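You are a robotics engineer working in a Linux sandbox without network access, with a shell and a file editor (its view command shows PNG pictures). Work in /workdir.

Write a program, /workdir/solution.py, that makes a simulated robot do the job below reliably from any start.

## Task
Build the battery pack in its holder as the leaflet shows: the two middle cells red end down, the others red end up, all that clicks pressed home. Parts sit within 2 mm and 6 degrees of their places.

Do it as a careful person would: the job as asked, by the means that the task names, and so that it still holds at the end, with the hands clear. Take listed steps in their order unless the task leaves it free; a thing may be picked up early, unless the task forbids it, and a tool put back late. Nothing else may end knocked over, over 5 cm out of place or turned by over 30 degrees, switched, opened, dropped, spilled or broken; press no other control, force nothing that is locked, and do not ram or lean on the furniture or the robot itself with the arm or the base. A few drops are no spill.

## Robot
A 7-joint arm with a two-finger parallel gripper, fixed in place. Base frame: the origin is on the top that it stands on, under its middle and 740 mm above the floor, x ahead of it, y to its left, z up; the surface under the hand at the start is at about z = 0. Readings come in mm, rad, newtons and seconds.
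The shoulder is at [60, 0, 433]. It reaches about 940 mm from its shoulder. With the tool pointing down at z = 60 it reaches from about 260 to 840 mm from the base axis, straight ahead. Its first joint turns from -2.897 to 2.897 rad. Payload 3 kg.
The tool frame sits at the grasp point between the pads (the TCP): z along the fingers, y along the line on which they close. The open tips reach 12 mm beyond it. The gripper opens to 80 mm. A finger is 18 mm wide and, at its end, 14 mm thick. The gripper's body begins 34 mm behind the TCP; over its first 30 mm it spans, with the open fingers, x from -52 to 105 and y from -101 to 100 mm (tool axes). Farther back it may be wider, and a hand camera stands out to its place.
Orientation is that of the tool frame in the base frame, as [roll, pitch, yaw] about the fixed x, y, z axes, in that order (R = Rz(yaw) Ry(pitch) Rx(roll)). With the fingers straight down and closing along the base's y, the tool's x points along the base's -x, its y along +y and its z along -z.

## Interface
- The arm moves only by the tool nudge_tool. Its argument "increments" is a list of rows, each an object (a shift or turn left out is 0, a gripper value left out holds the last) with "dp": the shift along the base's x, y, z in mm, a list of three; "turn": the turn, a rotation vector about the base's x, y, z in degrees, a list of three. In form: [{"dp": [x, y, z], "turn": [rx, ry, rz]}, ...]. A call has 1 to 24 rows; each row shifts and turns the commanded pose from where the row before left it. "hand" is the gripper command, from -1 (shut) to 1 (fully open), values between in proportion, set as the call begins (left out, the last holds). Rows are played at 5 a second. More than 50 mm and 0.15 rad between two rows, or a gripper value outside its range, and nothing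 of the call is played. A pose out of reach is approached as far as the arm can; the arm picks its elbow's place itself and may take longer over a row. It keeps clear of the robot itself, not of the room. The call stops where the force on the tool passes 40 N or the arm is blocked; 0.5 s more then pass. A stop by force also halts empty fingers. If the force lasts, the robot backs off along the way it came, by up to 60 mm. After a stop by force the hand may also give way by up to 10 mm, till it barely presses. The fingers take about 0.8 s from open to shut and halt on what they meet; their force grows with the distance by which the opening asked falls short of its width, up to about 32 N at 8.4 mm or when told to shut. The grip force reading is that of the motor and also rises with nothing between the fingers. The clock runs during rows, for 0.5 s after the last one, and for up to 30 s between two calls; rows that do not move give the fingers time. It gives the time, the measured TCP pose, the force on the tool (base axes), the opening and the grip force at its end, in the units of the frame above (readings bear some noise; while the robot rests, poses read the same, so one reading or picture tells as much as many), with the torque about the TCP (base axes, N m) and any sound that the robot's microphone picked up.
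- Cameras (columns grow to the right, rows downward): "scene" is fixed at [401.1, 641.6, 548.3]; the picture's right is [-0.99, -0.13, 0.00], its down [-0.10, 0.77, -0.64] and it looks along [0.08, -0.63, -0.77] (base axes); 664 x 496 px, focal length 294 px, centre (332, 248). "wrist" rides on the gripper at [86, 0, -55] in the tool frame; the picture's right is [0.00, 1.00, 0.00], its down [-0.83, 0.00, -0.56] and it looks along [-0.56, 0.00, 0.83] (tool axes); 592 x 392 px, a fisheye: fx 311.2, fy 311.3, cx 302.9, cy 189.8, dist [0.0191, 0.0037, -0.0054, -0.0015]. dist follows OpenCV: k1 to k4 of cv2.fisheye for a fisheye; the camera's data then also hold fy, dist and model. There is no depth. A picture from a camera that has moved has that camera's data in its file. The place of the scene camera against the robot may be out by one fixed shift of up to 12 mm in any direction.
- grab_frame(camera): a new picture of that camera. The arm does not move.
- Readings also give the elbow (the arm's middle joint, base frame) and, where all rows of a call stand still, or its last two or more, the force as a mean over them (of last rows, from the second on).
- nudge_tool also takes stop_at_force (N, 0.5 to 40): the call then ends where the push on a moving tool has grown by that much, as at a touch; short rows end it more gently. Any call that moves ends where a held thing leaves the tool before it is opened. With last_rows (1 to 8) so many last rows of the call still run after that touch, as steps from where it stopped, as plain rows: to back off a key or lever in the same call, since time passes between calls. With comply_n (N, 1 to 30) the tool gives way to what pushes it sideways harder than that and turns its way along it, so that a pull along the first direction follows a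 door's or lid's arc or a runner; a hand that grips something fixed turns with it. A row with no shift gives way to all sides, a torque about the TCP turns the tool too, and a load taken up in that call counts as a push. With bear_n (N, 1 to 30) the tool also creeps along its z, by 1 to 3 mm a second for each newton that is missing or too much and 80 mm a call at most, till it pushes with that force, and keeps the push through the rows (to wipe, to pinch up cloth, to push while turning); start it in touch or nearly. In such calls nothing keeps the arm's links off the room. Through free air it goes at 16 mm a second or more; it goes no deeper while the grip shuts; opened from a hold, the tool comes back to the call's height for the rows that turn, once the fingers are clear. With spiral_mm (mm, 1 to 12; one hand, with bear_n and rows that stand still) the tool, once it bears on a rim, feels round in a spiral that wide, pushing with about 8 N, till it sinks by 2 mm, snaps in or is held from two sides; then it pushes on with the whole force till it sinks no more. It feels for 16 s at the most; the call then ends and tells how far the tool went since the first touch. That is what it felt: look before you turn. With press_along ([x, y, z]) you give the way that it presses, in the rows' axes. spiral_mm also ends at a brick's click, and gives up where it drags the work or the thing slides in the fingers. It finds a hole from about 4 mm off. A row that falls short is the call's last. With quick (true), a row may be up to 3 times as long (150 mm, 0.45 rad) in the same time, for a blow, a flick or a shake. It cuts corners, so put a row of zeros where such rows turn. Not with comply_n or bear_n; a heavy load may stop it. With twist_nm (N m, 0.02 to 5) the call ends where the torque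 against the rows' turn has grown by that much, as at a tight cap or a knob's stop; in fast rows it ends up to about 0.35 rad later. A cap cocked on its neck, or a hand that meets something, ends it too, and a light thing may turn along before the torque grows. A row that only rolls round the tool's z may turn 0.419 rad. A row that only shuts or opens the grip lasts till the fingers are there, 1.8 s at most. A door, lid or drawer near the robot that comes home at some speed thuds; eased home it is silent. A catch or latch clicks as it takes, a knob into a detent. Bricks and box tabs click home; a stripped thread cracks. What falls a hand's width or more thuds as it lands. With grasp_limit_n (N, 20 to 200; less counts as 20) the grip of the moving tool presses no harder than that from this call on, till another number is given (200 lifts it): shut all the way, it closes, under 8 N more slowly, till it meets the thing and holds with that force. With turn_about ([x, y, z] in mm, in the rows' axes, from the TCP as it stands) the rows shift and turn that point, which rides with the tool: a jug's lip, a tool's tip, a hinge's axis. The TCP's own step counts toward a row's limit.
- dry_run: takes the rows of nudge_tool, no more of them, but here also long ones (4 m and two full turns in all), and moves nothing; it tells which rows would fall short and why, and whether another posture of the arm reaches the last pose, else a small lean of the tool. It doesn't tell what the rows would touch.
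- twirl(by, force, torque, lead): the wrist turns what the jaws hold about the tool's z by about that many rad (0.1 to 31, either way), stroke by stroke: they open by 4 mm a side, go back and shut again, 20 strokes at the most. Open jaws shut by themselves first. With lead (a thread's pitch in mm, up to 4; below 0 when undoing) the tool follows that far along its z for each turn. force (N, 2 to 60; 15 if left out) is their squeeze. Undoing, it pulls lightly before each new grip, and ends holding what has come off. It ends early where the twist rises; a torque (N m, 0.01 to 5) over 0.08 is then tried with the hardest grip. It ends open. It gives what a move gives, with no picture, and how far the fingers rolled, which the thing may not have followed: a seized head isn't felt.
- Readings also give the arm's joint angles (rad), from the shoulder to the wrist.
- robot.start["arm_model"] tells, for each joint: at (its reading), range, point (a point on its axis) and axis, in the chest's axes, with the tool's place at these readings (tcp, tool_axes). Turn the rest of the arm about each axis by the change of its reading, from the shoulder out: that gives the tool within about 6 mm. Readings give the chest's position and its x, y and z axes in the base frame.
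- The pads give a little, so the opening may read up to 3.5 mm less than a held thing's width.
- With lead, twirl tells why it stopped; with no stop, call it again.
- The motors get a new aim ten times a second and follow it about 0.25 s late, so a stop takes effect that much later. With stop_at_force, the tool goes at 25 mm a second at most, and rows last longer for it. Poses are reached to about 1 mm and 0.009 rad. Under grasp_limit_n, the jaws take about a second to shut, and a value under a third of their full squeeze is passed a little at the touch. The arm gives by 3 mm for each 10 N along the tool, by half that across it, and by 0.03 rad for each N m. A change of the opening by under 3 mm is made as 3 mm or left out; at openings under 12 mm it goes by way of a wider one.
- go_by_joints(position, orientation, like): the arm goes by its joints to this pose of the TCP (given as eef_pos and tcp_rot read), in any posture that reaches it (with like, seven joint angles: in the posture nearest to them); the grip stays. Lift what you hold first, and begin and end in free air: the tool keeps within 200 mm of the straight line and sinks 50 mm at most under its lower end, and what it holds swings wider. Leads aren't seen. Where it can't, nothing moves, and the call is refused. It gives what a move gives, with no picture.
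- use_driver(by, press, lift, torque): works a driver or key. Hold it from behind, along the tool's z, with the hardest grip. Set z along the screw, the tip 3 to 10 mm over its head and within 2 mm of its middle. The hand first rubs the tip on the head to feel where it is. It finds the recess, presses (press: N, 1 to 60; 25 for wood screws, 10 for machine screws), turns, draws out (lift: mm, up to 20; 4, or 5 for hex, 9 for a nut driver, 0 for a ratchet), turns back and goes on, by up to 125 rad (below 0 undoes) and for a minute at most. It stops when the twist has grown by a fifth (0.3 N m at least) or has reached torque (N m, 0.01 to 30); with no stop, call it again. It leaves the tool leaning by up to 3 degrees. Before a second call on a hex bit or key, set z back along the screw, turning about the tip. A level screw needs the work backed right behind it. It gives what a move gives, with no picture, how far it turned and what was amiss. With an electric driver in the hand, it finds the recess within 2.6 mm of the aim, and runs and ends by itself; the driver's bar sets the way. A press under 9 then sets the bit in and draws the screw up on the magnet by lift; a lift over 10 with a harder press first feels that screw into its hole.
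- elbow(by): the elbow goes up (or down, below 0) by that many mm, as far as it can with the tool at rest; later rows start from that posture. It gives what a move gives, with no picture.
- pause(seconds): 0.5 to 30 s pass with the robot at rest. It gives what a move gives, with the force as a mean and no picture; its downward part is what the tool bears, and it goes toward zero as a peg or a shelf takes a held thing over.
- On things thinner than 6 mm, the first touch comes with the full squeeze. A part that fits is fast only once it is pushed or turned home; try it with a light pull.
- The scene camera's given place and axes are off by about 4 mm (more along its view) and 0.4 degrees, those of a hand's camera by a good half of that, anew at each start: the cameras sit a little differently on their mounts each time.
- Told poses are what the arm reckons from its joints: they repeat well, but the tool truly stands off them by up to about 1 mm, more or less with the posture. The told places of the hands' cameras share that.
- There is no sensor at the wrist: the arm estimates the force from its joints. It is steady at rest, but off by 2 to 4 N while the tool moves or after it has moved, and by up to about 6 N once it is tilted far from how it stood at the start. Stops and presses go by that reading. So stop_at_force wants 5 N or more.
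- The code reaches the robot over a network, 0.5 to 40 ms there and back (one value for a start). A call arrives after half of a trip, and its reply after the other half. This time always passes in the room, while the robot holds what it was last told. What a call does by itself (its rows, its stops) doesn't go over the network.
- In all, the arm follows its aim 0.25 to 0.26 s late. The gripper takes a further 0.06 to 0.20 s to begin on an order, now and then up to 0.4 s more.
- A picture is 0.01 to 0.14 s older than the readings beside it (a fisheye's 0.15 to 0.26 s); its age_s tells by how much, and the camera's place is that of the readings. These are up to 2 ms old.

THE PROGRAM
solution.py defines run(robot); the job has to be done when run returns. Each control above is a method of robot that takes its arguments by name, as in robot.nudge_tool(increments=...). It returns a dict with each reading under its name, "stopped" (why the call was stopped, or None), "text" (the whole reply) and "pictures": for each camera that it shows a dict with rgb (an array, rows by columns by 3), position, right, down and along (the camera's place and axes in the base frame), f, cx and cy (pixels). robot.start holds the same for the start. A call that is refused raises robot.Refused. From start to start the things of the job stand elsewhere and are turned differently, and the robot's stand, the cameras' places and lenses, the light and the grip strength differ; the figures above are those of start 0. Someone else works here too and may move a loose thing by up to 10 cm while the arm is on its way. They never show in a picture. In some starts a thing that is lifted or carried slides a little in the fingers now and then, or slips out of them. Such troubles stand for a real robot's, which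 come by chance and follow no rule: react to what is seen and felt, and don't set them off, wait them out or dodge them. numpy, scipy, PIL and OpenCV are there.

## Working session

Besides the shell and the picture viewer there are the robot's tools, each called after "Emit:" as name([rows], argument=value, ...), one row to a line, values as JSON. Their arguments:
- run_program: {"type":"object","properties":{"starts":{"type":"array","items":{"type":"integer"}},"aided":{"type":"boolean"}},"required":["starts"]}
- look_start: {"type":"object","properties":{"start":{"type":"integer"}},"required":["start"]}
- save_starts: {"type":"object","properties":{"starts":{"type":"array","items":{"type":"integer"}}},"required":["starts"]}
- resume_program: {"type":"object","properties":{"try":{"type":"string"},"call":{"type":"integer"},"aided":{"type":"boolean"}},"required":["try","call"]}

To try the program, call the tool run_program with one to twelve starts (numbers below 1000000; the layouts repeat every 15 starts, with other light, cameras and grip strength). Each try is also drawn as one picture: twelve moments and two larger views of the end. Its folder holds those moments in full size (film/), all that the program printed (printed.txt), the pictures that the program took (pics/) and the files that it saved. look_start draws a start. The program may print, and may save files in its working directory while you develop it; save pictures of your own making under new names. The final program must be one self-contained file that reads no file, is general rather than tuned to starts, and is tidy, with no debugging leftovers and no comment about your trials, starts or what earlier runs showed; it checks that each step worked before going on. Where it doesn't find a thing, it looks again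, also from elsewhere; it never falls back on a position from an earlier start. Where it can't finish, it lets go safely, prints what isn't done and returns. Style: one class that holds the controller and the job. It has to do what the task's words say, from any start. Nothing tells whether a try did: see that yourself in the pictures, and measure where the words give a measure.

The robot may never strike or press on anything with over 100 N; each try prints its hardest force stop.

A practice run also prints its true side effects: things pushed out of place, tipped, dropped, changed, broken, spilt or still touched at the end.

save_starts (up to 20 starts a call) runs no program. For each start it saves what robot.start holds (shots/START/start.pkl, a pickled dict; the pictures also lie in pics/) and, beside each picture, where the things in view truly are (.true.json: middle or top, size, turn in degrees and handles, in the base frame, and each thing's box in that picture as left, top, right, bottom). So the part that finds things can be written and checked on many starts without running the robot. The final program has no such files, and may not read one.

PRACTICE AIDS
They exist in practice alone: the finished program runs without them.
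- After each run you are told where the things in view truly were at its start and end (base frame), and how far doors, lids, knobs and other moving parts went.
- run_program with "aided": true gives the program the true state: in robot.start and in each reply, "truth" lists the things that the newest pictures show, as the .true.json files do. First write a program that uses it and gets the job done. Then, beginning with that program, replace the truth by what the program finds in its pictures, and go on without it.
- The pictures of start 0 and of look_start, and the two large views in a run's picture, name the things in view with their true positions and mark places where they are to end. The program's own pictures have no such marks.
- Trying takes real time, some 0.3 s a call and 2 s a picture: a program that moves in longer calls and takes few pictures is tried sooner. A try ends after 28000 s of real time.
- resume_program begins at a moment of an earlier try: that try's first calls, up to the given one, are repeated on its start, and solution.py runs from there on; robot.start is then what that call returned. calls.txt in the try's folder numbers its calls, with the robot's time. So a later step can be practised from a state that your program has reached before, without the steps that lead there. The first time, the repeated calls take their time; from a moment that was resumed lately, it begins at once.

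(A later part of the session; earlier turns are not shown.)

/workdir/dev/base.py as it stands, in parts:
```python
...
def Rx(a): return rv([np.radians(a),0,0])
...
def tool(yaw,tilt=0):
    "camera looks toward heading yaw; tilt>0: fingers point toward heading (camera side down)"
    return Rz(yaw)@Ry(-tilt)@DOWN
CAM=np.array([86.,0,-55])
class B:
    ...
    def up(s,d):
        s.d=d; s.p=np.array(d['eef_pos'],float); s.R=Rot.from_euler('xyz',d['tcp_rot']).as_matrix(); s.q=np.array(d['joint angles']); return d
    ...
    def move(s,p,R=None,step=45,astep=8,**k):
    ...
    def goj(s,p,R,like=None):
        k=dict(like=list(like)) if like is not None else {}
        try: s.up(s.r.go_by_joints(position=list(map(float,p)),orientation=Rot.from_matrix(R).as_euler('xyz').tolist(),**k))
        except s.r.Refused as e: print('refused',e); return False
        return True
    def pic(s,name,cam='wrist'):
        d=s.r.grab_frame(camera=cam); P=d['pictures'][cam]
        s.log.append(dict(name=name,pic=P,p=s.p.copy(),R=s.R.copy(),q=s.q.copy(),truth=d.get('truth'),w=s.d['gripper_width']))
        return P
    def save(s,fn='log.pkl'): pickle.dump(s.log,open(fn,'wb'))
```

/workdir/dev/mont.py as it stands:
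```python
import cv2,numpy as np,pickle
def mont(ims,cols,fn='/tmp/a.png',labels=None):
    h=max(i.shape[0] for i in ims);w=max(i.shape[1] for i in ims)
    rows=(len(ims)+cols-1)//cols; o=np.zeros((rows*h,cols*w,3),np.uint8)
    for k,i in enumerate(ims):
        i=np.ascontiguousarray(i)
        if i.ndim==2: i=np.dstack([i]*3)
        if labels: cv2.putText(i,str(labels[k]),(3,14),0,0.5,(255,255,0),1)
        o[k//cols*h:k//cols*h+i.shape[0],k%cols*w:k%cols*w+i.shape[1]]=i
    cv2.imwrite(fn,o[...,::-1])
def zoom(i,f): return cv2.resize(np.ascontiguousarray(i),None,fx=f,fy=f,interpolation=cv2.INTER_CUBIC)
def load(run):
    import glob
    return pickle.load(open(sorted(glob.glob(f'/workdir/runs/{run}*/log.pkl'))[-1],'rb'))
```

View /tmp/a.png

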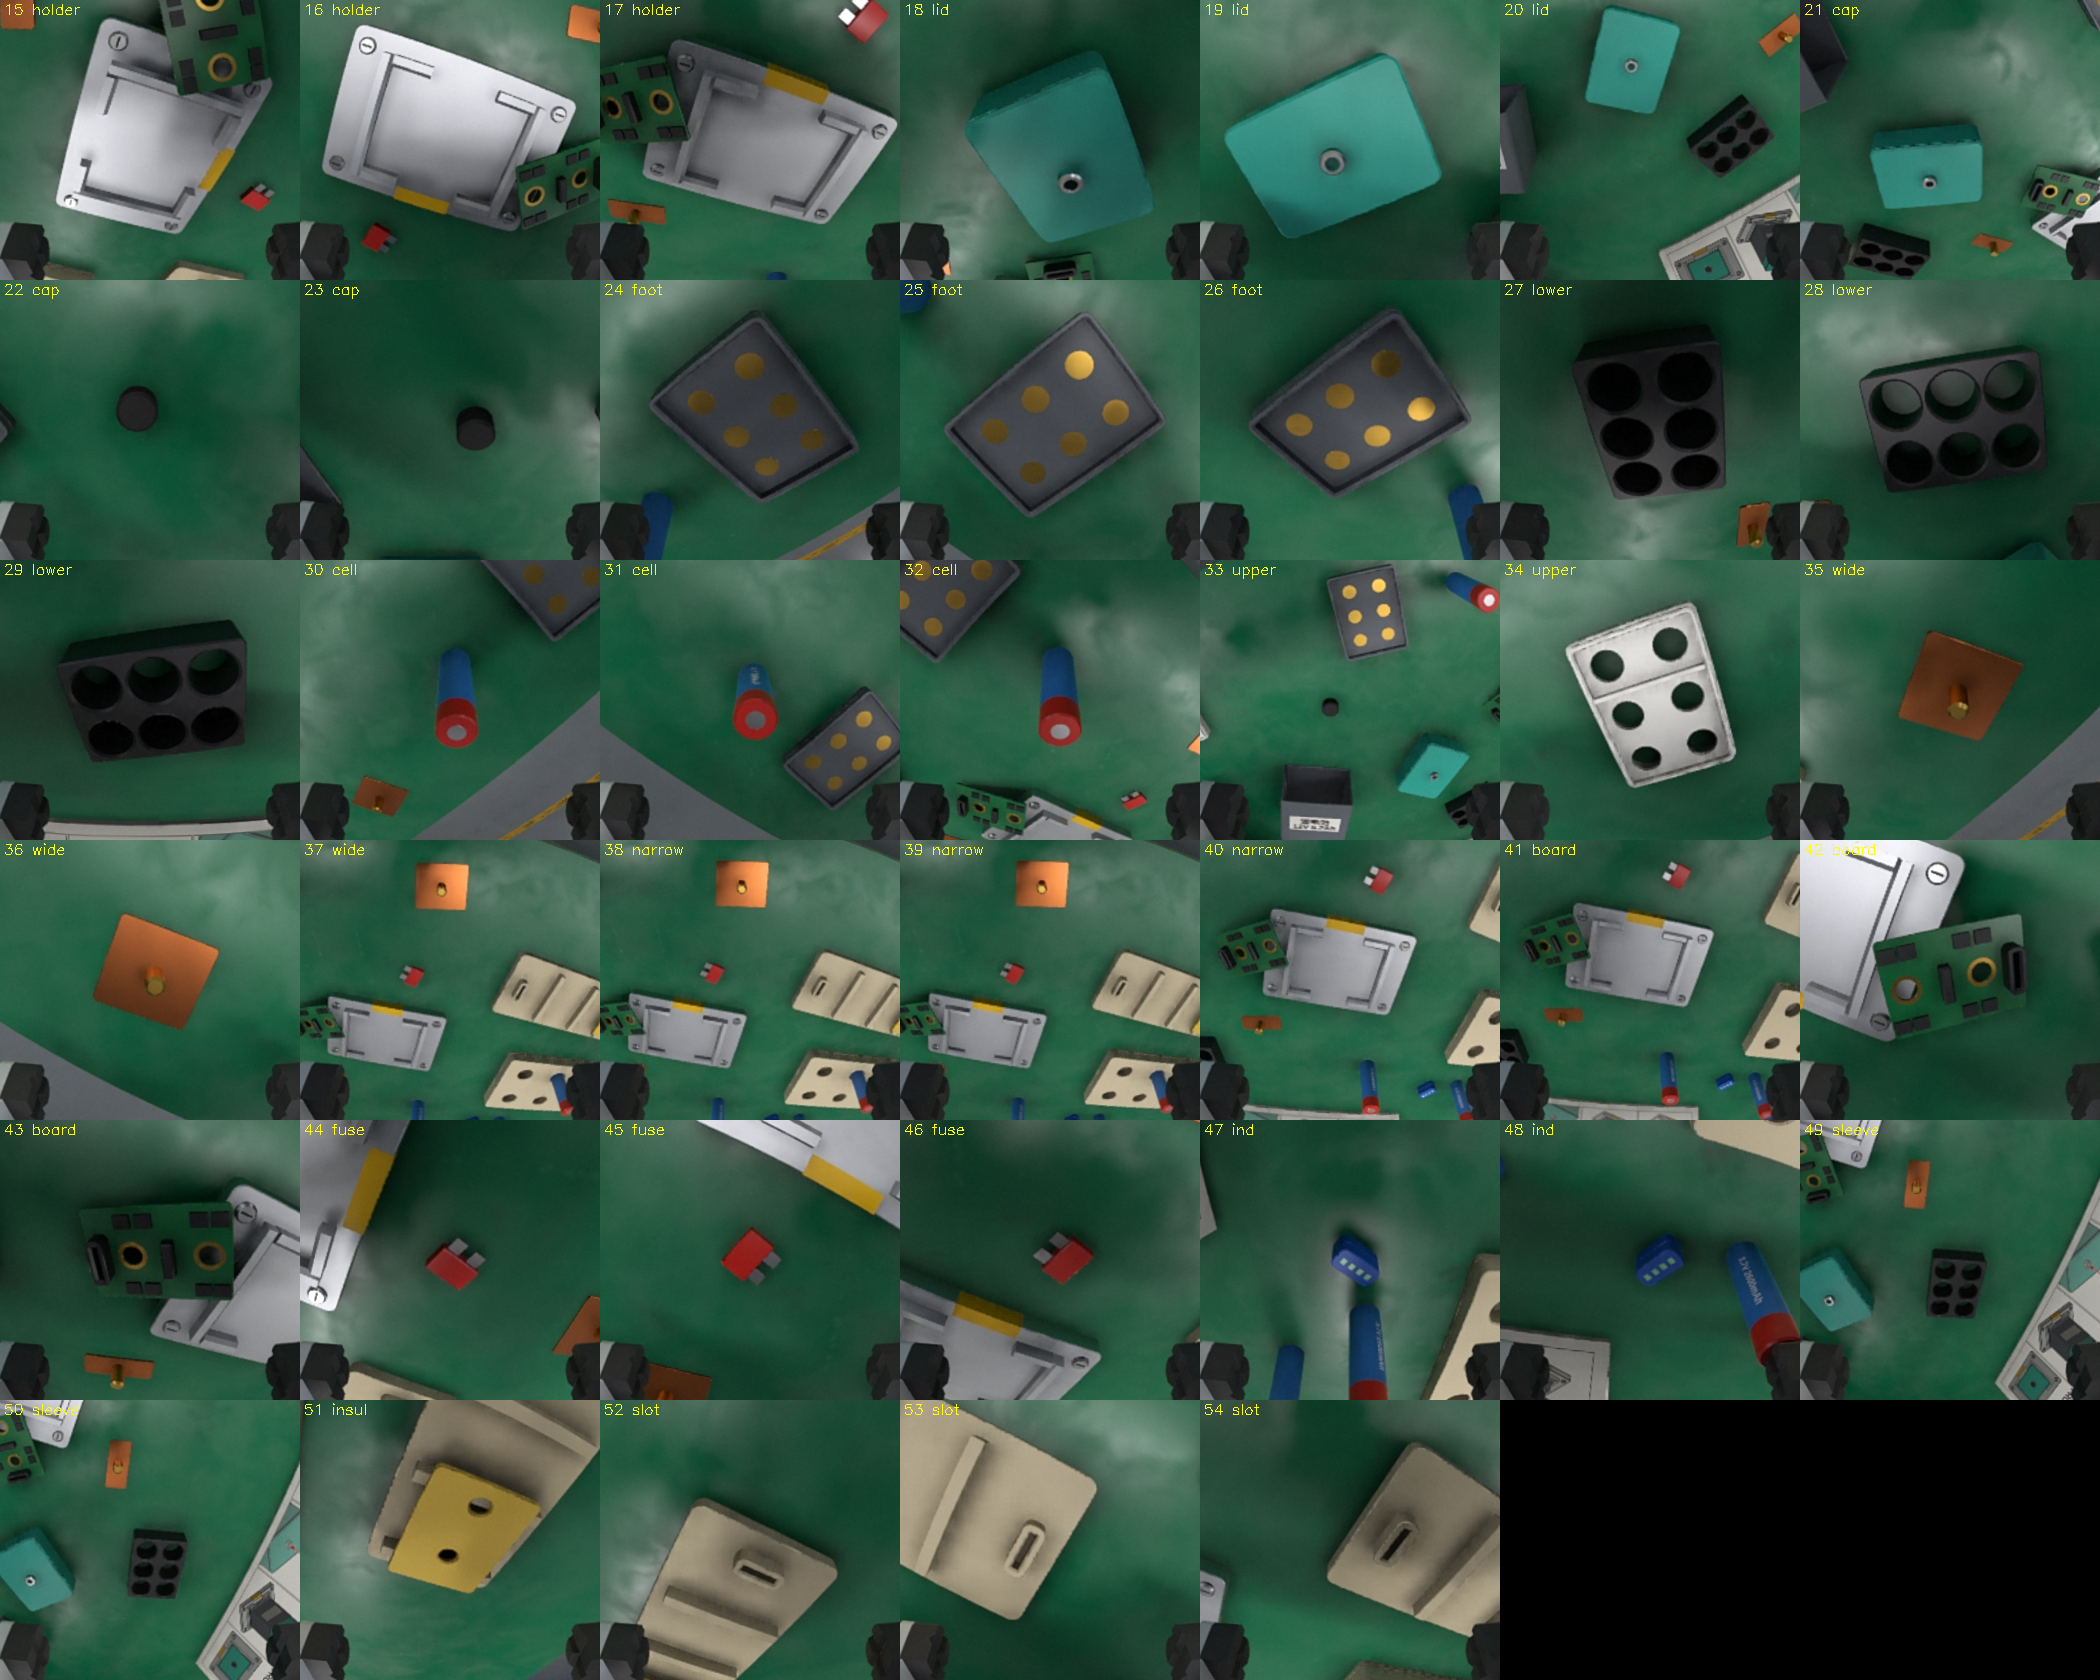

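```bash
cd /workdir; cat >> dev/base.py <<'E'
class Arm:
    def __init__(s,start):
        m=start['arm_model']; c=np.array(start['chest position'])
        s.at=np.array(m['at']); s.rng=np.array(m['range']); s.pt=np.array(m['point'])+c
        s.ax=np.array(m['axis']); s.ax/=np.linalg.norm(s.ax,axis=1)[:,None]
        s.tcp=np.array(m['tcp'])+c; s.tR=Rot.from_matrix(np.array(m['tool_axes']).T).as_matrix()
    def fk(s,q):
        q=np.atleast_2d(q); n=len(q); R=np.tile(np.eye(3),(n,1,1)); t=np.zeros((n,3)); P=[];A=[]
        for j in range(7):
            P.append(R@s.pt[j]+t); A.append(R@s.ax[j])
            R=R@Rot.from_rotvec(np.outer(q[:,j]-s.at[j],s.ax[j])).as_matrix(); t=P[-1]-R@s.pt[j]
        return R@s.tcp+t,R@s.tR,np.stack(P,1),np.stack(A,1)
    def ik(s,p,R,q0=None,it=60):
        p=np.atleast_2d(p).astype(float); R=R.reshape(-1,3,3); n=len(p)
        lo,hi=s.rng[:,0]+.08,s.rng[:,1]-.08; lo=lo.copy(); lo[3]=.55
        if q0 is None:
            az=np.arctan2(p[:,1],p[:,0]-60); yaw=np.arctan2(-R[:,0,1],R[:,1,1])
            q=np.tile([0,.5,0,2.,0,.7,0],(n,1)); q[:,0]=az; q[:,6]=(az-yaw+.785+np.pi)%(2*np.pi)-np.pi-.785
        else: q=np.tile(q0,(n,1)).astype(float)
        w=np.array([1,1,.35,1,1,1,1])
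        for i in range(it):
            t,Q,P,A=s.fk(q)
            e=np.hstack([(p-t)/300,Rot.from_matrix(R@Q.transpose(0,2,1)).as_rotvec()])
            J=np.concatenate([np.cross(A,t[:,None]-P)/300,A],2).transpose(0,2,1)*w
            Ji=J.transpose(0,2,1)@np.linalg.inv(J@J.transpose(0,2,1)+np.eye(6)*1e-3)
            z=np.zeros((n,7)); 
            if i<it-15: z[:,2]=-q[:,2]*.5; z[:,4]=-q[:,4]*.05
            dq=((Ji@(e-(J@z[...,None])[...,0])[...,None])[...,0]+z)*w
            q=np.clip(q+dq/np.maximum(1,np.abs(dq).max(1)/.3)[:,None],lo,hi)
        return q,np.linalg.norm(e,axis=1)*300
ALONG=np.array([-0.5634,0,0.8262])
def jump(b,p,R):
    q,e=b.arm.ik(p,R); q=q[0]
    if e[0]>2: print('no ik',np.round(p),e); return False
    q0=b.q.copy(); n=int(np.ceil(np.abs(q-q0)[:6].max()/.8))
    for k in range(1,n):
        qq=q0+(q-q0)*k/n; t,Q,_,_=b.arm.fk(qq); b.goj(t[0],Q[0],qq)
    ok=b.goj(p,R,q)
    if not ok or np.abs(b.q-q).max()>.05 or b.d['stopped']: print('jump',np.round(p),b.q-q,b.p-p,b.d['stopped'])
    return ok
E
cat > dev/e2.py <<'E'
def run(robot):
    b=B(robot); b.arm=Arm(robot.start)
    t=time.time()
    for yaw,tilt in [(0,0),(90,0),(180,0),(-90,0),(0,45),(0,-45)]:
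        jump(b,[420,400,290],tool(yaw,tilt)); print(b.d['time_s'],time.time()-t,b.p,b.arm.fk(b.q)[0]-b.p,b.q); b.pic('hand','scene')
    print(b.d['text'])
    jump(b,[420,400,290],tool(0,0))
    b.up(robot.nudge_tool(increments=[{}]*4,hand=-1)); b.pic('shut'); print(b.d['text'])
    b.up(robot.nudge_tool(increments=[{}]*4,hand=-.5)); b.pic('20'); print(b.d['gripper_width'])
    b.up(robot.nudge_tool(increments=[{}]*4,hand=.25)); b.pic('50'); print(b.d['gripper_width'])
    b.up(robot.nudge_tool(increments=[{}]*4,hand=1)); b.pic('80')
    b.save()
E
cat dev/base.py dev/e2.py > solution.py
```

```text
(no output)
```

Emit:
run_program(starts=[0])

```text
start 0: the program ran to its end; ended at 23 s after 21 calls; force stops 0; side effects: none; picture: runs/005_start0/film.png
truly, at the start (base frame, mm): pack foot middle [352.0, 338.0, 6.0], turned -97.0 degrees; lower cell spacer middle [408.0, 38.0, 10.0], turned 15.0 degrees; lithium cell middle [862.0, 174.0, 33.0], turned -168.0 degrees; lithium cell middle [786.0, -3.0, 33.0], turned 28.0 degrees; lithium cell middle [777.0, 173.0, 37.0], turned 146.0 degrees; lithium cell middle [615.0, 64.0, 33.0], turned 169.0 degrees; lithium cell middle [432.0, 339.0, 33.0], turned 39.0 degrees; lithium cell middle [747.0, 43.0, 33.0], turned -130.0 degrees; upper cell spacer middle [131.0, 317.0, 7.0], turned -93.0 degrees; wide bus plate middle [573.0, 369.0, 8.0], turned -78.0 degrees; narrow bus plate middle [488.0, 106.0, 8.0], turned 104.0 degrees; insulating plate middle [814.0, 277.0, 18.0], turned 174.0 degrees; protection board middle [473.0, 197.0, 14.0], turned 32.0 degrees; red fuse middle [566.0, 278.0, 3.0], turned 165.0 degrees; charge indicator middle [704.0, 35.0, 7.0], turned -36.0 degrees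; pack sleeve middle [225.0, 161.0, 28.0], turned 151.0 degrees
truly, at the end (base frame, mm): pack foot middle [352.0, 338.0, 6.0], turned -97.0 degrees; lower cell spacer middle [408.0, 38.0, 10.0], turned 15.0 degrees; lithium cell middle [862.0, 174.0, 33.0], turned -168.0 degrees; lithium cell middle [786.0, -3.0, 33.0], turned 28.0 degrees; lithium cell middle [777.0, 173.0, 37.0], turned 146.0 degrees; lithium cell middle [615.0, 64.0, 33.0], turned 169.0 degrees; lithium cell middle [432.0, 339.0, 33.0], turned 39.0 degrees; lithium cell middle [747.0, 43.0, 33.0], turned -130.0 degrees; upper cell spacer middle [131.0, 317.0, 7.0], turned -93.0 degrees; wide bus plate middle [573.0, 369.0, 8.0], turned -78.0 degrees; narrow bus plate middle [488.0, 106.0, 8.0], turned 104.0 degrees; insulating plate middle [814.0, 277.0, 18.0], turned 174.0 degrees; protection board middle [473.0, 197.0, 14.0], turned 32.0 degrees; red fuse middle [566.0, 278.0, 3.0], turned 165.0 degrees; charge indicator middle [704.0, 35.0, 7.0], turned -36.0 degrees; pack sleeve middle [225.0, 161.0, 28.0], turned 151.0 degrees
1.3 0.4809117317199707 [420.4 399.8 290. ] [[ 0.39 -0.22  0.65]] [ 0.85  0.17 -0.01  2.25  0.01  0.73  0.83]
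jump [420 400 290] [-0.06  0.    0.06 -0.   -0.01  0.    0.  ] [ 0.   0.  -0.3] None
4.2 1.939645767211914 [420.  400.  289.7] [[-0.12  0.07  0.01]] [ 0.78  0.17  0.06  2.25 -0.01  0.73 -0.73]
jump [420 400 290] [-0.05 -0.    0.05  0.   -0.01 -0.    0.  ] [-0.1  0.  -0.2] None
7.0 3.3855438232421875 [419.9 400.  289.8] [[ 0.04 -0.43  0.1 ]] [ 0.79  0.17  0.05  2.25 -0.01  0.72 -2.3 ]
no ik [420 400 290] [85.47]
7.0 3.8340213298797607 [419.9 400.  289.8] [[ 0.04 -0.43  0.1 ]] [ 0.79  0.17  0.05  2.25 -0.01  0.72 -2.3 ]
no ik [420 400 290] [55.42]
7.0 4.251607894897461 [419.9 400.  289.8] [[ 0.04 -0.43  0.1 ]] [ 0.79  0.17  0.05  2.25 -0.01  0.72 -2.3 ]
12.4 6.487480878829956 [420.1 400.3 290.3] [[0.36 0.28 0.2 ]] [ 0.69  0.51 -0.02  1.74  0.46  1.56  0.5 ]
time_s: 12.4
eef_pos: [420.1, 400.3, 290.3]
tcp_rot: [-3.135, -0.785, 3.137]
ft_force: [0.7, -1.1, -0.9]
wrist_torque: [0.17, 0.06, -0.17]
gripper_width: 80.1
gripper_force: 0.1
joint angles: [0.688, 0.511, -0.021, 1.738, 0.461, 1.562, 0.503]
elbow: [236.0, 141.9, 668.0]
chest position: [-0.1, -0.1, 433.0]
chest axes: [[1.0, 0.0, 0.0], [0.0, 1.0, 0.0], [0.0, 0.0, 1.0]]
time_s: 17.2
eef_pos: [419.7, 400.5, 290.1]
tcp_rot: [3.14, 0.002, 3.141]
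ft_force: [0.8, -0.7, -1.9]
mean force: [0.82, -0.83, -1.95]
wrist_torque: [0.0, 0.08, 0.1]
gripper_width: 0.0
gripper_force: 25.1
joint angles: [0.874, 0.168, -0.037, 2.253, 0.01, 0.717, 0.833]
elbow: [148.1, 101.2, 731.0]
joints allow a turn about the tool's z of: [1.222, -4.538]
chest position: [-0.1, -0.1, 433.0]
chest axes: [[1.0, 0.0, 0.0], [0.0, 1.0, 0.0], [0.0, 0.0, 1.0]]
20.0
49.9
```

```bash
cd /workdir; python3 -c "
import sys; sys.path.insert(0,'dev')
from mont import *
L=load('005')
ims=[L[i]['pic']['rgb'][0:400,130:530] for i in (0,1,2,5)]+[l['pic']['rgb'][:,96:496] for l in L[6:]]
mont(ims,4,'/tmp/a.png')
"
```

```text
(no output)
```

View /tmp/a.png

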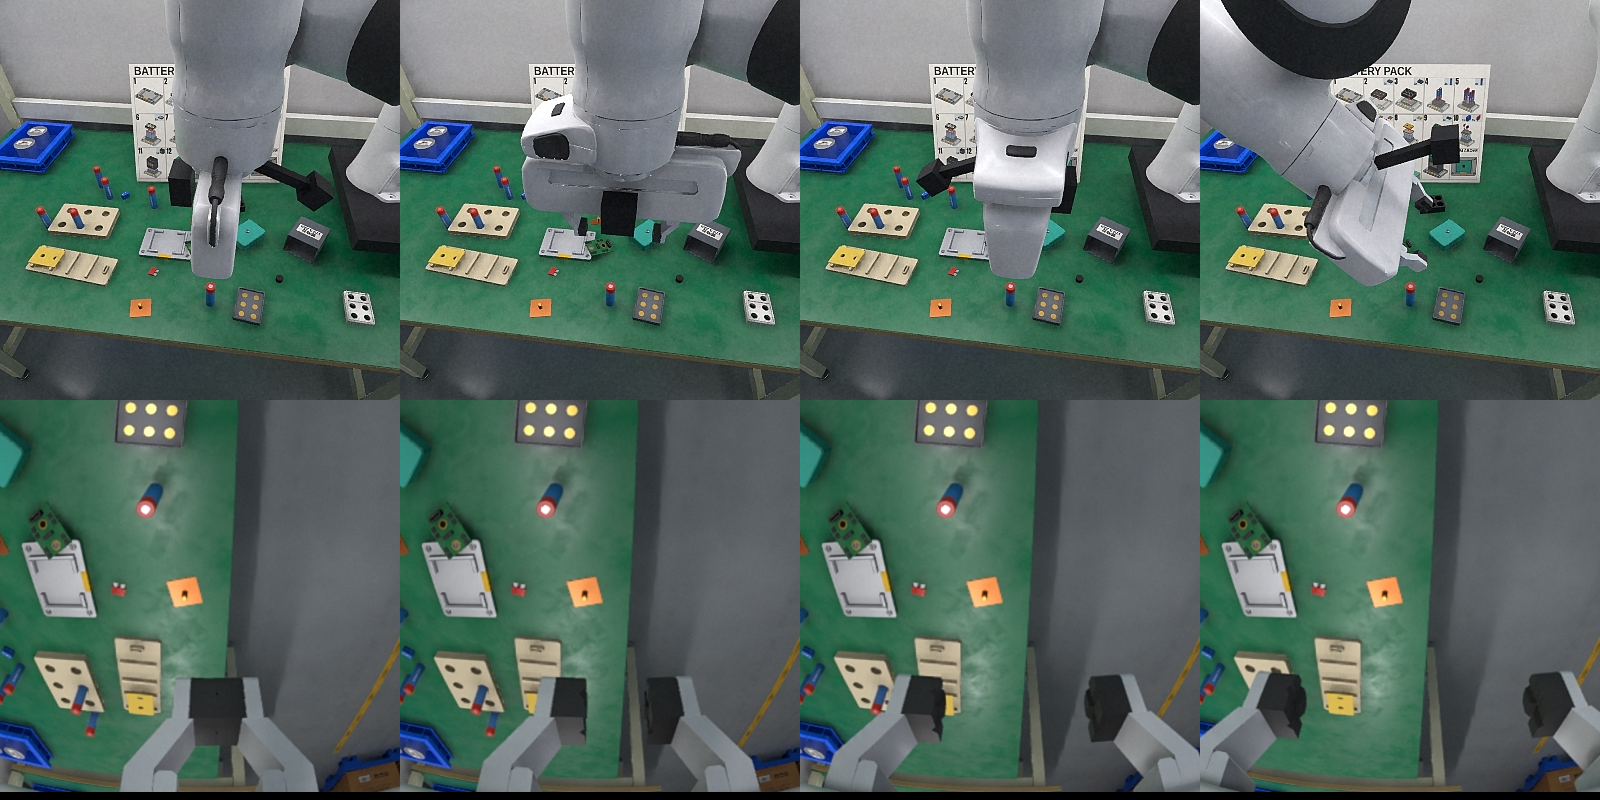

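```bash
cd /workdir; python3 - <<'E'
import pickle,numpy as np,cv2
xs=np.arange(0,1000,4.);ys=np.arange(-800,600,4.)
X,Y=np.meshgrid(xs,ys)
for s in range(15):
    P=pickle.load(open(f'shots/{s}/start.pkl','rb'))['pictures']['scene']
    d=np.dstack([X,Y,0*X])-P['position']; z=np.maximum(d@P['along'],1)
    o=cv2.remap(P['rgb'],(d@P['right']/z*P['f']+P['cx']).astype('f'),(d@P['down']/z*P['f']+P['cy']).astype('f'),1)
    h=cv2.cvtColor(o,cv2.COLOR_RGB2HSV); g=((h[...,0]>60)&(h[...,0]<83)&(h[...,1]>40)).astype('uint8')
    D=cv2.distanceTransform(g,2,5)*4; r=np.hypot(X,Y); D[(r<350)|(r>740)]=0; i=D.argmax(); print(s,X.flat[i],Y.flat[i],D.flat[i])
E
```

```text
0 236.0 348.0 80.7876
1 260.0 596.0 84.0
2 456.0 -228.0 84.725586
3 252.0 248.0 68.72559
4 256.0 -240.0 92.0
5 240.0 256.0 95.19998
6 492.0 248.0 75.15039
7 196.0 -448.0 158.30078
8 484.0 -532.0 91.15039
9 0.0 480.0 70.38759
10 456.0 228.0 93.47598
11 232.0 264.0 83.999985
12 236.0 -260.0 95.15039
13 508.0 204.0 130.35037
14 248.0 292.0 116.0
```

```bash
cd /workdir; cat > dev/e2.py <<'E'
def run(robot):
    b=B(robot); b.arm=Arm(robot.start)
    az=-73; c=np.array([205,-480.,0])
    def probe(name,R,z0):
        if not jump(b,c+[0,0,z0+80],R): return
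        b.move(c+[0,0,z0],R)
        d=b.up(robot.nudge_tool(increments=[dict(dp=[0,0,-5])]*24,stop_at_force=6))
        print(name,b.p-c,d['ft_force'],d['wrist_torque'],(d['stopped'] or '')[:60],d['gripper_width'])
        b.move(b.p+[0,0,100])
    b.move([b.p[0],b.p[1],330])
    jump(b,c+[0,0,330],tool(az))
    for t in (0,15,25,35,45,55): probe(('camdown',t),tool(az,t),30+t*1.2)
    jump(b,c+[0,0,250],tool(az+90))
    for t in (15,30,45): probe(('side',t),tool(az+90)@Rx(t),40+t*1.5)
    for t in (15,30): probe(('side',-t),tool(az+90)@Rx(-t),40+t*1.5)
    jump(b,c+[0,0,250],tool(az+180))
    for t in (30,40,45,50,55,60,70): probe(('camup',t),tool(az+180,-t),20+t*.7)
    b.up(robot.nudge_tool(increments=[{}]*4,hand=-1))
    jump(b,c+[0,0,250],tool(az+90))
    for t in (0,10,20,30): probe(('shut side',t),tool(az+90)@Rx(t),30+t*1.5)
    print(b.d['stopped'])
E
cat dev/base.py dev/e2.py > solution.py
```

```text
(no output)
```

Emit:
run_program(starts=[7])

```text
start 7: the program ran to its end; ended at 72 s after 52 calls; force stops 3, the hardest at 395 N; side effects: none; picture: runs/006_start7/film.png
truly, at the start (base frame, mm): pack foot middle [550.0, 51.0, 6.0], turned -93.0 degrees; lower cell spacer middle [242.0, 16.0, 10.0], turned -53.0 degrees; lithium cell middle [818.0, -131.0, 33.0], turned -51.0 degrees; lithium cell middle [907.0, -96.0, 33.0], turned 129.0 degrees; lithium cell middle [707.0, -160.0, 37.0], turned 140.0 degrees; lithium cell middle [701.0, -212.0, 37.0], turned 150.0 degrees; lithium cell middle [542.0, -239.0, 33.0], turned -124.0 degrees; lithium cell middle [738.0, -284.0, 33.0], turned 61.0 degrees; upper cell spacer middle [137.0, -205.0, 7.0], turned 50.0 degrees; wide bus plate middle [439.0, -194.0, 8.0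], turned 114.0 degrees; narrow bus plate middle [442.0, 45.0, 8.0], turned -46.0 degrees; insulating plate middle [809.0, -40.0, 18.0], turned -180.0 degrees; protection board middle [579.0, 39.0, 16.0], turned -169.0 degrees; red fuse middle [551.0, -145.0, 13.0], turned -93.0 degrees; charge indicator middle [452.0, -47.0, 7.0], turned 103.0 degrees; pack sleeve middle [260.0, -154.0, 28.0], turned -174.0 degrees
truly, at the end (base frame, mm): pack foot middle [550.0, 51.0, 6.0], turned -93.0 degrees; lower cell spacer middle [242.0, 16.0, 10.0], turned -53.0 degrees; lithium cell middle [818.0, -131.0, 33.0], turned -51.0 degrees; lithium cell middle [907.0, -96.0, 33.0], turned 129.0 degrees; lithium cell middle [707.0, -160.0, 37.0], turned 140.0 degrees; lithium cell middle [701.0, -212.0, 37.0], turned 150.0 degrees; lithium cell middle [542.0, -239.0, 33.0], turned -124.0 degrees; lithium cell middle [738.0, -284.0, 33.0], turned 61.0 degrees; upper cell spacer middle [137.0, -205.0, 7.0], turned 50.0 degrees; wide bus plate middle [439.0, -194.0, 8.0], turned 114.0 degrees; narrow bus plate middle [442.0, 45.0, 8.0], turned -46.0 degrees; insulating plate middle [809.0, -40.0, 18.0], turned -180.0 degrees; protection board middle [579.0, 39.0, 16.0], turned -169.0 degrees; charge indicator middle [452.0, -47.0, 7.0], turned 103.0 degrees; pack sleeve middle [260.0, -154.0, 28.0], turned -174.0 degrees; pack lid middle [253.0, -256.0, 16.0], turned 164.0 degrees
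ed in row 11: the force on the tool changed by as much  79.9
move [ 205. -480.  115.] err [ 0.2  1.1 -1.1] 0.11 None [-1.29  0.6   0.01  2.53 -0.   -0.43 -0.01]
no ik [ 205. -480.  152.] [52.62]
no ik [ 205. -480.  164.] [154.3]
no ik [ 205. -480.  176.] [257.92]
('side', 15) [ 0.   0.  25.6] [-1.1, 1.2, 1.4] [-0.05, -0.02, -0.08] stopped in row 9: the force on the tool passed its limit at  79.9
move [ 205. -480.   85.] err [ 0.6 -0.6 21.2] 0.38 None [-1.23  0.67 -0.05  2.52 -0.05 -0.57 -1.51]
('side', 30) [  0.1  -0.7 101.2] [-1.6, -1.1, -1.1] [0.05, -0.05, 0.12]  79.9
no ik [ 205. -480.  188.] [134.57]
move [ 205. -480.   62.] err [ 0.4 -0.2 15.1] 0.13 stopped in row 2: the force on the tool passed its limit at 163 N (the readings are from after the stop); the commanded pose is now the measured one [-1.28  0.66  0.    2.13 -0.01  0.61 -1.57]
('side', -15) [ 0.6 -0.5 77.2] [0.2, -0.7, -1.0] [0.04, 0.1, -0.21] stopped in row 2: the force on the tool changed by as much a 79.9
move [ 205. -480.   85.] err [ 1.   0.2 24.5] 0.16 stopped in row 2: the force on the tool passed its limit at 395 N (the readings are from after the stop); the commanded pose is now the measured one [-1.27  0.69 -0.    1.93  0.    1.05 -1.57]
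('side', -30) [  1.   -0.3 109.7] [1.7, -0.4, 0.9] [-0.02, 0.21, -0.01] stopped in row 2: the force on the tool changed by as much a 79.9
no ik [ 205. -480.  121.] [21.47]
no ik [ 205. -480.  128.] [125.72]
no ik [ 205. -480.  132.] [178.84]
no ik [ 205. -480.  135.] [232.54]
no ik [ 205. -480.  138.] [286.71]
no ik [ 205. -480.  142.] [341.12]
no ik [ 205. -480.  149.] [449.59]
jump [ 205. -480.  250.] [ 0.08  0.   -0.08  0.    0.02 -0.   -0.01] [ 0.1  0.2 -0.2] None
('shut side', 0) [-0.5 -0.7 12.4] [0.0, -0.6, 0.2] [-0.02, 0.04, -0.13] stopped in row 6: the force on the tool changed by as much a 0.0
move [ 205. -480.   45.] err [-0.7 -0.8 -1.1] 0.43 None [-1.3   0.74  0.01  2.34 -0.05 -0.11 -1.54]
('shut side', 10) [ 0.3 -0.5 14.5] [-1.1, 0.2, -0.2] [-0.04, -0.05, -0.11] stopped in row 8: the force on the tool changed by as much a 0.0
jump [ 205. -480.  140.] [ 0.01 -0.   -0.03  0.   -0.08 -0.01  0.07] [-0.6 -0.2  0.6] None
('shut side', 20) [ 0.5  0.5 16.1] [-0.3, 0.6, 0.5] [0.01, -0.14, -0.03] stopped in row 10: the force on the tool changed by as much  0.0
move [ 205. -480.   75.] err [-0.1 -0.1 32.3] 0.12 None [-1.23  0.67 -0.06  2.53 -0.06 -0.58 -1.51]
('shut side', 30) [  0.7  -1.  102.1] [-0.4, 0.6, -1.4] [-0.14, -0.1, -0.08]  0.0
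None
```

```bash
cd /workdir
cat > dev/e2.py <<'E'
def run(robot):
    b=B(robot); b.arm=Arm(robot.start)
    c=np.array([245,300.,0]); az=np.degrees(np.arctan2(300,185))
    def probe(name,R,z0):
        if not jump(b,c+[0,0,z0+20],R): return
        d=b.up(robot.nudge_tool(increments=[dict(dp=[0,0,-6])]*24,stop_at_force=6))
        print(name,b.p-c,d['ft_force'],d['wrist_torque'],(d['stopped'] or '')[18:60],d['gripper_width'])
        b.move(b.p+[0,0,100])
    b.up(robot.nudge_tool(increments=[{}]*4,hand=-.5))
    jump(b,c+[0,0,300],tool(az))
    for t in (0,20,30,40,45,50,55,60,70,80): probe(('camup',t),tool(az,-t),20+t*.7)
    jump(b,c+[0,0,250],tool(az+90))
    for t in (15,25,35,45): probe(('side',-t),tool(az+90)@Rx(-t),30+t*1.2)
    jump(b,c+[0,0,250],tool(az-90))
    for t in (15,25,35,45): probe(('side',t),tool(az-90)@Rx(t),30+t*1.2)
    jump(b,c+[0,0,250],tool(az));jump(b,c+[0,0,250],tool(az+180))
    for t in (15,25,30,35,45,55): probe(('camdown',t),tool(az+180,t),20+t*1.2)
E
cat dev/base.py dev/e2.py > solution.py
```

```text
(no output)
```

Emit:
run_program(starts=[14])

```text
start 14: the program ran to its end; ended at 156 s after 81 calls; force stops 3, the hardest at 40 N; side effects: none; picture: runs/007_start14/film.png
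truly, at the start (base frame, mm): pack foot middle [257.0, 150.0, 6.0], turned 177.0 degrees; lower cell spacer middle [373.0, 181.0, 10.0], turned -134.0 degrees; lithium cell middle [867.0, 135.0, 33.0], turned -170.0 degrees; lithium cell middle [827.0, 26.0, 33.0], turned -145.0 degrees; lithium cell middle [734.0, 153.0, 37.0], turned 151.0 degrees; lithium cell middle [772.0, 9.0, 33.0], turned 162.0 degrees; lithium cell middle [613.0, 126.0, 33.0], turned 125.0 degrees; lithium cell middle [681.0, 28.0, 33.0], turned -82.0 degrees; upper cell spacer middle [391.0, 314.0, 7.0], turned -78.0 degrees; wide bus plate middle [457.0, 208.0, 8.0], turned 81.0 degrees; narrow bus plate middle [490.0, 72.0, 8.0], turned -24.0 degrees; insulating plate middle [839.0, 257.0, 18.0], turned 175.0 degrees; protection board middle [595.0, 59.0, 5.0], turned 164.0 degrees; red fuse middle [584.0, 294.0, 3.0], turned 168.0 degrees; charge indicator middle [700.0, 370.0, 7.0], turned 158.0 degrees; pack sleeve middle [284.0, 47.0, 28.0], turned -108.0 degrees
truly, at the end (base frame, mm): pack foot middle [257.0, 150.0, 6.0], turned 177.0 degrees; lower cell spacer middle [373.0, 181.0, 10.0], turned -134.0 degrees; lithium cell middle [867.0, 135.0, 33.0], turned -170.0 degrees; upper cell spacer middle [391.0, 314.0, 7.0], turned -78.0 degrees; narrow bus plate middle [490.0, 72.0, 8.0], turned -24.0 degrees; insulating plate middle [839.0, 257.0, 18.0], turned 175.0 degrees; charge indicator middle [700.0, 370.0, 7.0], turned 158.0 degrees; pack sleeve middle [284.0, 47.0, 28.0], turned -108.0 degrees
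uch  19.8
('camup', 80) [ 0.1  0.3 43.8] [-1.6, -1.1, 0.2] [0.0, -0.07, 0.05]  the force on the tool changed by as much  19.8
('side', -15) [-0.5 -0.2 18.2] [-2.6, -1.2, 1.4] [0.27, -0.34, 0.09]  the force on the tool changed by as much  19.8
('side', -25) [ 0.   1.  21.6] [-0.7, 0.0, 1.5] [0.23, -0.11, -0.13]  the force on the tool changed by as much  19.8
move [245. 301. 122.] err [-0.4 -1.7  0. ] 0.0 None [ 0.96  0.36  0.05  2.55 -0.03  0.67 -1.55]
('side', -35) [-0.3  0.9 24.5] [-2.8, -1.9, 1.7] [0.43, -0.42, -0.07]  the force on the tool changed by as much  19.8
('side', -45) [ 0.2  0.1 42.2] [-2.4, -1.3, 0.5] [0.25, -0.19, -0.03]  the force on the tool passed its limit at 19.8
('side', 15) [ 0.4  0.3 18.4] [-1.5, -0.6, 0.4] [0.16, -0.13, 0.0]  the force on the tool changed by as much  19.8
('side', 25) [ 0.2  0.8 21.7] [-1.5, 1.9, 1.4] [0.02, -0.33, -0.06]  the force on the tool changed by as much  19.8
move [245. 301. 122.] err [-0.5 -1.7 -0.4] 0.11 None [ 1.04  0.36 -0.02  2.55  0.01  0.67  1.57]
('side', 35) [ 0.4  1.2 24.1] [-2.9, -2.3, 4.5] [0.4, -0.4, -0.08]  the force on the tool changed by as much  19.6
move [245. 301. 124.] err [-1.  -1.1 -0.4] 0.57 None [ 1.04  0.43 -0.01  2.41  0.01  0.91  1.57]
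('side', 45) [ 0.1  0.3 41.6] [-1.6, 0.0, 0.2] [0.11, -0.17, 0.02]  the force on the tool passed its limit at 19.8
jump [245. 300. 250.] [ 0.05  0.   -0.05 -0.   -0.02  0.    0.01] [ 0.3  0.  -0.4] None
jump [245. 300.  58.] [-0.05  0.    0.03 -0.   -0.07 -0.    0.05] [-0.3 -0.1 -0.5] None
('camdown', 15) [-0.5  0.1 14.6] [-1.6, -1.1, 0.5] [0.08, -0.2, -0.02] the force on the tool changed by as much a 19.8
jump [245. 300.  70.] [-0.06  0.    0.05 -0.   -0.06  0.    0.04] [ 0.2  0.2 -0.2] None
('camdown', 25) [ 0.1  0.4 15.3] [-1.8, -1.2, 1.5] [0.14, -0.31, 0.04]  the force on the tool changed by as much  19.8
('camdown', 30) [-0.1 -0.5 15.4] [-2.4, 0.8, 1.9] [0.02, -0.29, 0.0]  the force on the tool passed its limit at 19.8
jump [245. 300.  82.] [-0.06 -0.    0.05  0.   -0.05 -0.    0.04] [ 0.  -0.3  0.3] None
('camdown', 35) [ 0.  -0.2 15.5] [-0.6, -1.1, 2.1] [0.1, -0.29, -0.01]  the force on the tool changed by as much  19.8
('camdown', 45) [ 0.1  0.7 32.6] [-2.1, -2.6, 1.0] [0.24, -0.32, 0.01]  the force on the tool changed by as much  19.8
jump [245. 300. 106.] [-0.05 -0.    0.05  0.   -0.03 -0.    0.03] [ 0.1 -0.4  0.2] None
('camdown', 55) [ 0.1  0.6 49.6] [-0.6, -2.2, 1.8] [0.39, -0.16, -0.16]  the force on the tool changed by as much  19.8
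```

```bash
cd /workdir; grep camup runs/007*/printed.txt | cut -c1-140
```

```text
('camup', 0) [-0.6  0.1 12.6] [-2.3, -0.8, 2.7] [0.12, -0.31, 0.0] the force on the tool changed by as much a 19.8
('camup', 20) [ 0.3  0.2 14.9] [-2.9, -1.6, 1.5] [0.23, -0.28, 0.0] the force on the tool changed by as much a 19.8
('camup', 30) [-0.3 -0.3 15.3] [-2.6, -2.4, 1.9] [0.45, -0.33, 0.07] the force on the tool changed by as much a 19.8
('camup', 40) [ 0.2  0.6 15.4] [-2.5, -2.0, 2.5] [0.26, -0.27, 0.05]  the force on the tool changed by as much  19.8
('camup', 45) [ 0.   0.7 15.2] [-1.6, -0.3, 0.9] [0.17, -0.04, 0.05]  the force on the tool changed by as much  19.8
('camup', 50) [-0.1 -0.5 15.1] [-1.9, -1.5, 0.2] [0.04, -0.04, -0.1]  the force on the tool changed by as much  19.8
('camup', 55) [-0.3  0.2 16.7] [-2.1, -1.0, 0.3] [0.16, -0.31, 0.05]  the force on the tool changed by as much  19.8
('camup', 60) [-0.2  0.2 22.6] [-3.5, -2.3, -0.9] [0.1, -0.2, 0.03]  the force on the tool changed by as much  19.8
('camup', 70) [-0.6 -0.2 33.4] [-2.2, -2.1, 0.0] [0.07, -0.08, -0.16]  the force on the tool changed by as much  19.8
('camup', 80) [ 0.1  0.3 43.8] [-1.6, -1.1, 0.2] [0.0, -0.07, 0.05]  the force on the tool changed by as much  19.8
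```

```bash
cd /workdir
python3 - <<'E'
import pickle,numpy as np
P=pickle.load(open('shots/5/start.pkl','rb'))['pictures']['scene']
def g(u,v,z):
    r=P['right']*(u-P['cx'])/P['f']+P['down']*(v-P['cy'])/P['f']+P['along'];return (P['position']+r*(z-P['position'][2])/r[2]).round()
print(g(366,288,8),g(266,236,26),g(349,245,8),g(440,248,8),g(476,322,16))
E
cat > dev/e2.py <<'E'
def run(robot):
    b=B(robot); b.arm=Arm(robot.start)
    tr=robot.start['truth']
    tall=[np.array(t['centre'][:2]) for t in tr if t['name']=='lithium cell']
    P=robot.start['pictures']['scene']
    def g(u,v,z):
        r=P['right']*(u-P['cx'])/P['f']+P['down']*(v-P['cy'])/P['f']+P['along'];return (P['position']+r*(z-P['position'][2])/r[2])
    T=dict(holder=(g(366,288,8),160),lid=(g(266,236,26),125),cap=(g(349,245,8),110),foot=([680,-171,6],125),lower=([413,-155,15],125),upper=([283,95,10],125),narrow=([539,-88,5],112),
      board=([464,-357,5],115),fuse=([468,-226,13],110),cell=([581,-196,45],135),ind=([658,-553,7],115),insul=([815,-352,18],125),sleeve=([272,-58,35],160),wide=([231,-140,5],120),tray=(g(440,248,8),190),rack=(g(476,322,16),190))
    for n,(t,d) in T.items():
        t=np.array(t,float); az=np.degrees(np.arctan2(t[1],t[0]-60)); k=0
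        for yaw,tilt in [(-100,-25),(-100,15),(-50,0),(0,-30),(0,15),(45,0),(90,-25),(90,20),(135,0),(180,20),(180,-20)]:
            R=tool(az+yaw,tilt); p=t-R@ALONG*d-R@CAM
            pts=np.array([[x,y,12] for x in(-9,9) for y in (-58,-40,40,58)]+[[x,y,-36] for x in(-30,0,30) for y in range(-100,101,20)]+[[-52,0,-46],[94,0,-48],[105,0,-64],[60,0,-70]])@R.T+p
            if pts[:,2].min()<26: p=p-R@ALONG*(26-pts[:,2].min())*1.2; pts[:,2]+=26-pts[:,2].min()
            low=pts[pts[:,2]<75]
            if any((np.linalg.norm(low[:,:2]-c,axis=1)<30).any() for c in tall) or (np.linalg.norm(low[:,:2]-[272,-58],axis=1)<65).any(): continue
            if np.hypot(pts[:,0],pts[:,1]).min()<215 or ((pts[:,0]-pts[:,1]*-1<-60)).any(): continue
            q,e=b.arm.ik(p,R)
            if e[0]>1 or b.arm.ik(p+[0,0,110],R)[1][0]>1: continue
            if not jump(b,p+[0,0,110],R): continue
            b.move(p,R,step=12); b.pic(n); k+=1
            b.move(p+[0,0,110],R)
        print(n,k)
        b.save()
E
cat dev/base.py dev/e2.py | sed "s/print('jump'/(lambda *a:0)('jump'/" > solution.py
```

```text
[ 527. -236.    8.] [444.  -1.  26.] [ 578. -126.    8.] [ 727. -261.    8.] [ 623. -420.   16.]
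```

Emit:
run_program(starts=[5], aided=true)

```text
start 5: the program ran to its end; ended at 563 s after 369 calls; force stops 0; side effects: none; picture: runs/008_start5/film.png
truly, at the start (base frame, mm): pack foot middle [680.0, -171.0, 6.0], turned 169.0 degrees; lower cell spacer middle [413.0, -155.0, 10.0], turned -54.0 degrees; lithium cell middle [761.0, -466.0, 33.0], turned -99.0 degrees; lithium cell middle [499.0, -453.0, 33.0], turned -106.0 degrees; lithium cell middle [647.0, -313.0, 33.0], turned 130.0 degrees; lithium cell middle [549.0, -530.0, 33.0], turned -129.0 degrees; lithium cell middle [581.0, -196.0, 33.0], turned 107.0 degrees; lithium cell middle [383.0, -267.0, 33.0], turned -73.0 degrees; upper cell spacer middle [283.0, 95.0, 7.0], turned 139.0 degrees; wide bus plate middle [231.0, -140.0, 8.0], turned -46.0 degrees; narrow bus plate middle [539.0, -88.0, 8.0], turned 18.0 degrees; insulating plate middle [815.0, -352.0, 18.0], turned 135.0 degrees; protection board middle [464.0, -357.0, 5.0], turned 16.0 degrees; red fuse middle [468.0, -226.0, 13.0], turned 113.0 degrees; charge indicator middle [658.0, -553.0, 7.0], turned 179.0 degrees; pack sleeve middle [272.0, -58.0, 28.0], turned 155.0 degrees
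truly, at the end (base frame, mm): pack foot middle [680.0, -171.0, 6.0], turned 169.0 degrees; lower cell spacer middle [413.0, -155.0, 10.0], turned -54.0 degrees; lithium cell middle [761.0, -466.0, 33.0], turned -99.0 degrees; lithium cell middle [499.0, -453.0, 33.0], turned -106.0 degrees; lithium cell middle [647.0, -313.0, 33.0], turned 130.0 degrees; lithium cell middle [549.0, -530.0, 33.0], turned -129.0 degrees; lithium cell middle [581.0, -196.0, 33.0], turned 107.0 degrees; lithium cell middle [383.0, -267.0, 33.0], turned -73.0 degrees; upper cell spacer middle [283.0, 95.0, 7.0], turned 139.0 degrees; wide bus plate middle [231.0, -140.0, 8.0], turned -46.0 degrees; narrow bus plate middle [539.0, -88.0, 8.0], turned 18.0 degrees; insulating plate middle [815.0, -352.0, 18.0], turned 135.0 degrees; protection board middle [464.0, -357.0, 5.0], turned 16.0 degrees; red fuse middle [468.0, -226.0, 13.0], turned 113.0 degrees; charge indicator middle [658.0, -553.0, 7.0], turned 179.0 degrees; pack sleeve middle [272.0, -58.0, 28.0], turned 155.0 degrees
holder 5
lid 9
move [ 589. -148.   44.] err [ 0.37  0.3  -1.48] 0.35 None [-0.26  0.78 -0.01  2.09  0.03  0.27  0.83]
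cap 6
foot 7
lower 9
upper 1
narrow 6
board 6
fuse 6
cell 10
ind 1
insul 1
sleeve 2
wide 0
move [ 736. -280.  110.] err [ 0.06 -0.23  1.52] 0.24 None [-0.42  1.02  0.03  1.33 -0.03  0.79 -2.36]
tray 8
move [ 626. -441.  228.] err [-0.45 -0.77 -1.58] 0.44 None [-0.67  0.76  0.01  1.48 -0.01  0.91 -2.37]
rack 8
```

```bash
cd /workdir; cat > dev/cam.py <<'E'
import numpy as np, cv2
def proj(P,X):
    d=(np.asarray(X,float)-P['position'])@np.array([P['right'],P['down'],P['along']]).T
    r=np.hypot(d[...,0],d[...,1])+1e-9; t=np.arctan2(r,d[...,2]); k=P['dist']
    s=t*(1+t*t*(k[0]+t*t*(k[1]+t*t*(k[2]+t*t*k[3]))))/r
    return np.stack([d[...,0]*s*P['f']+P['cx'],d[...,1]*s*P['fy']+P['cy']],-1)
def ortho(P,c,yaw,z,w,h,s=6,grid=True):
    u=(np.arange(w*s)+.5)/s-w/2; v=h/2-(np.arange(h*s)+.5)/s; U,V=np.meshgrid(u,v); a=np.radians(yaw)
    X=np.dstack([c[0]+U*np.cos(a)-V*np.sin(a),c[1]+U*np.sin(a)+V*np.cos(a),0*U+z]); m=proj(P,X).astype('f')
    o=cv2.remap(P['rgb'],m[...,0],m[...,1],cv2.INTER_CUBIC)
    o=(255*(o/255.)**.7).astype('uint8')
    if grid:
        for x in range(-(w//20)*10,w//2+1,10):
            for y in range(-(h//20)*10,h//2+1,10): cv2.circle(o,(int((x+w/2)*s),int((h/2-y)*s)),1,(255,0,255) if x or y else (255,255,0),-1)
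    return o
E
python3 -c "
import sys; sys.path.insert(0,'dev')
from mont import *
from cam import *
L=load('008')
def pick(n): return [l for l in L if l['name']==n]
def g(i): return (255*(i/255.)**.7).astype('uint8')
ims=[]
for n,ks,r in [('board',[0,1,2,3],100),('fuse',[0,2],50),('ind',[0],50),('cap',[1],50),('lid',[1,5],125),('foot',[1,3],125)]:
    for k in ks: ims.append(zoom(g(pick(n)[k]['pic']['rgb'][190-r:190+r,303-r:303+r]),250/r))
mont(ims,4)
"
```

```text
(no output)
```

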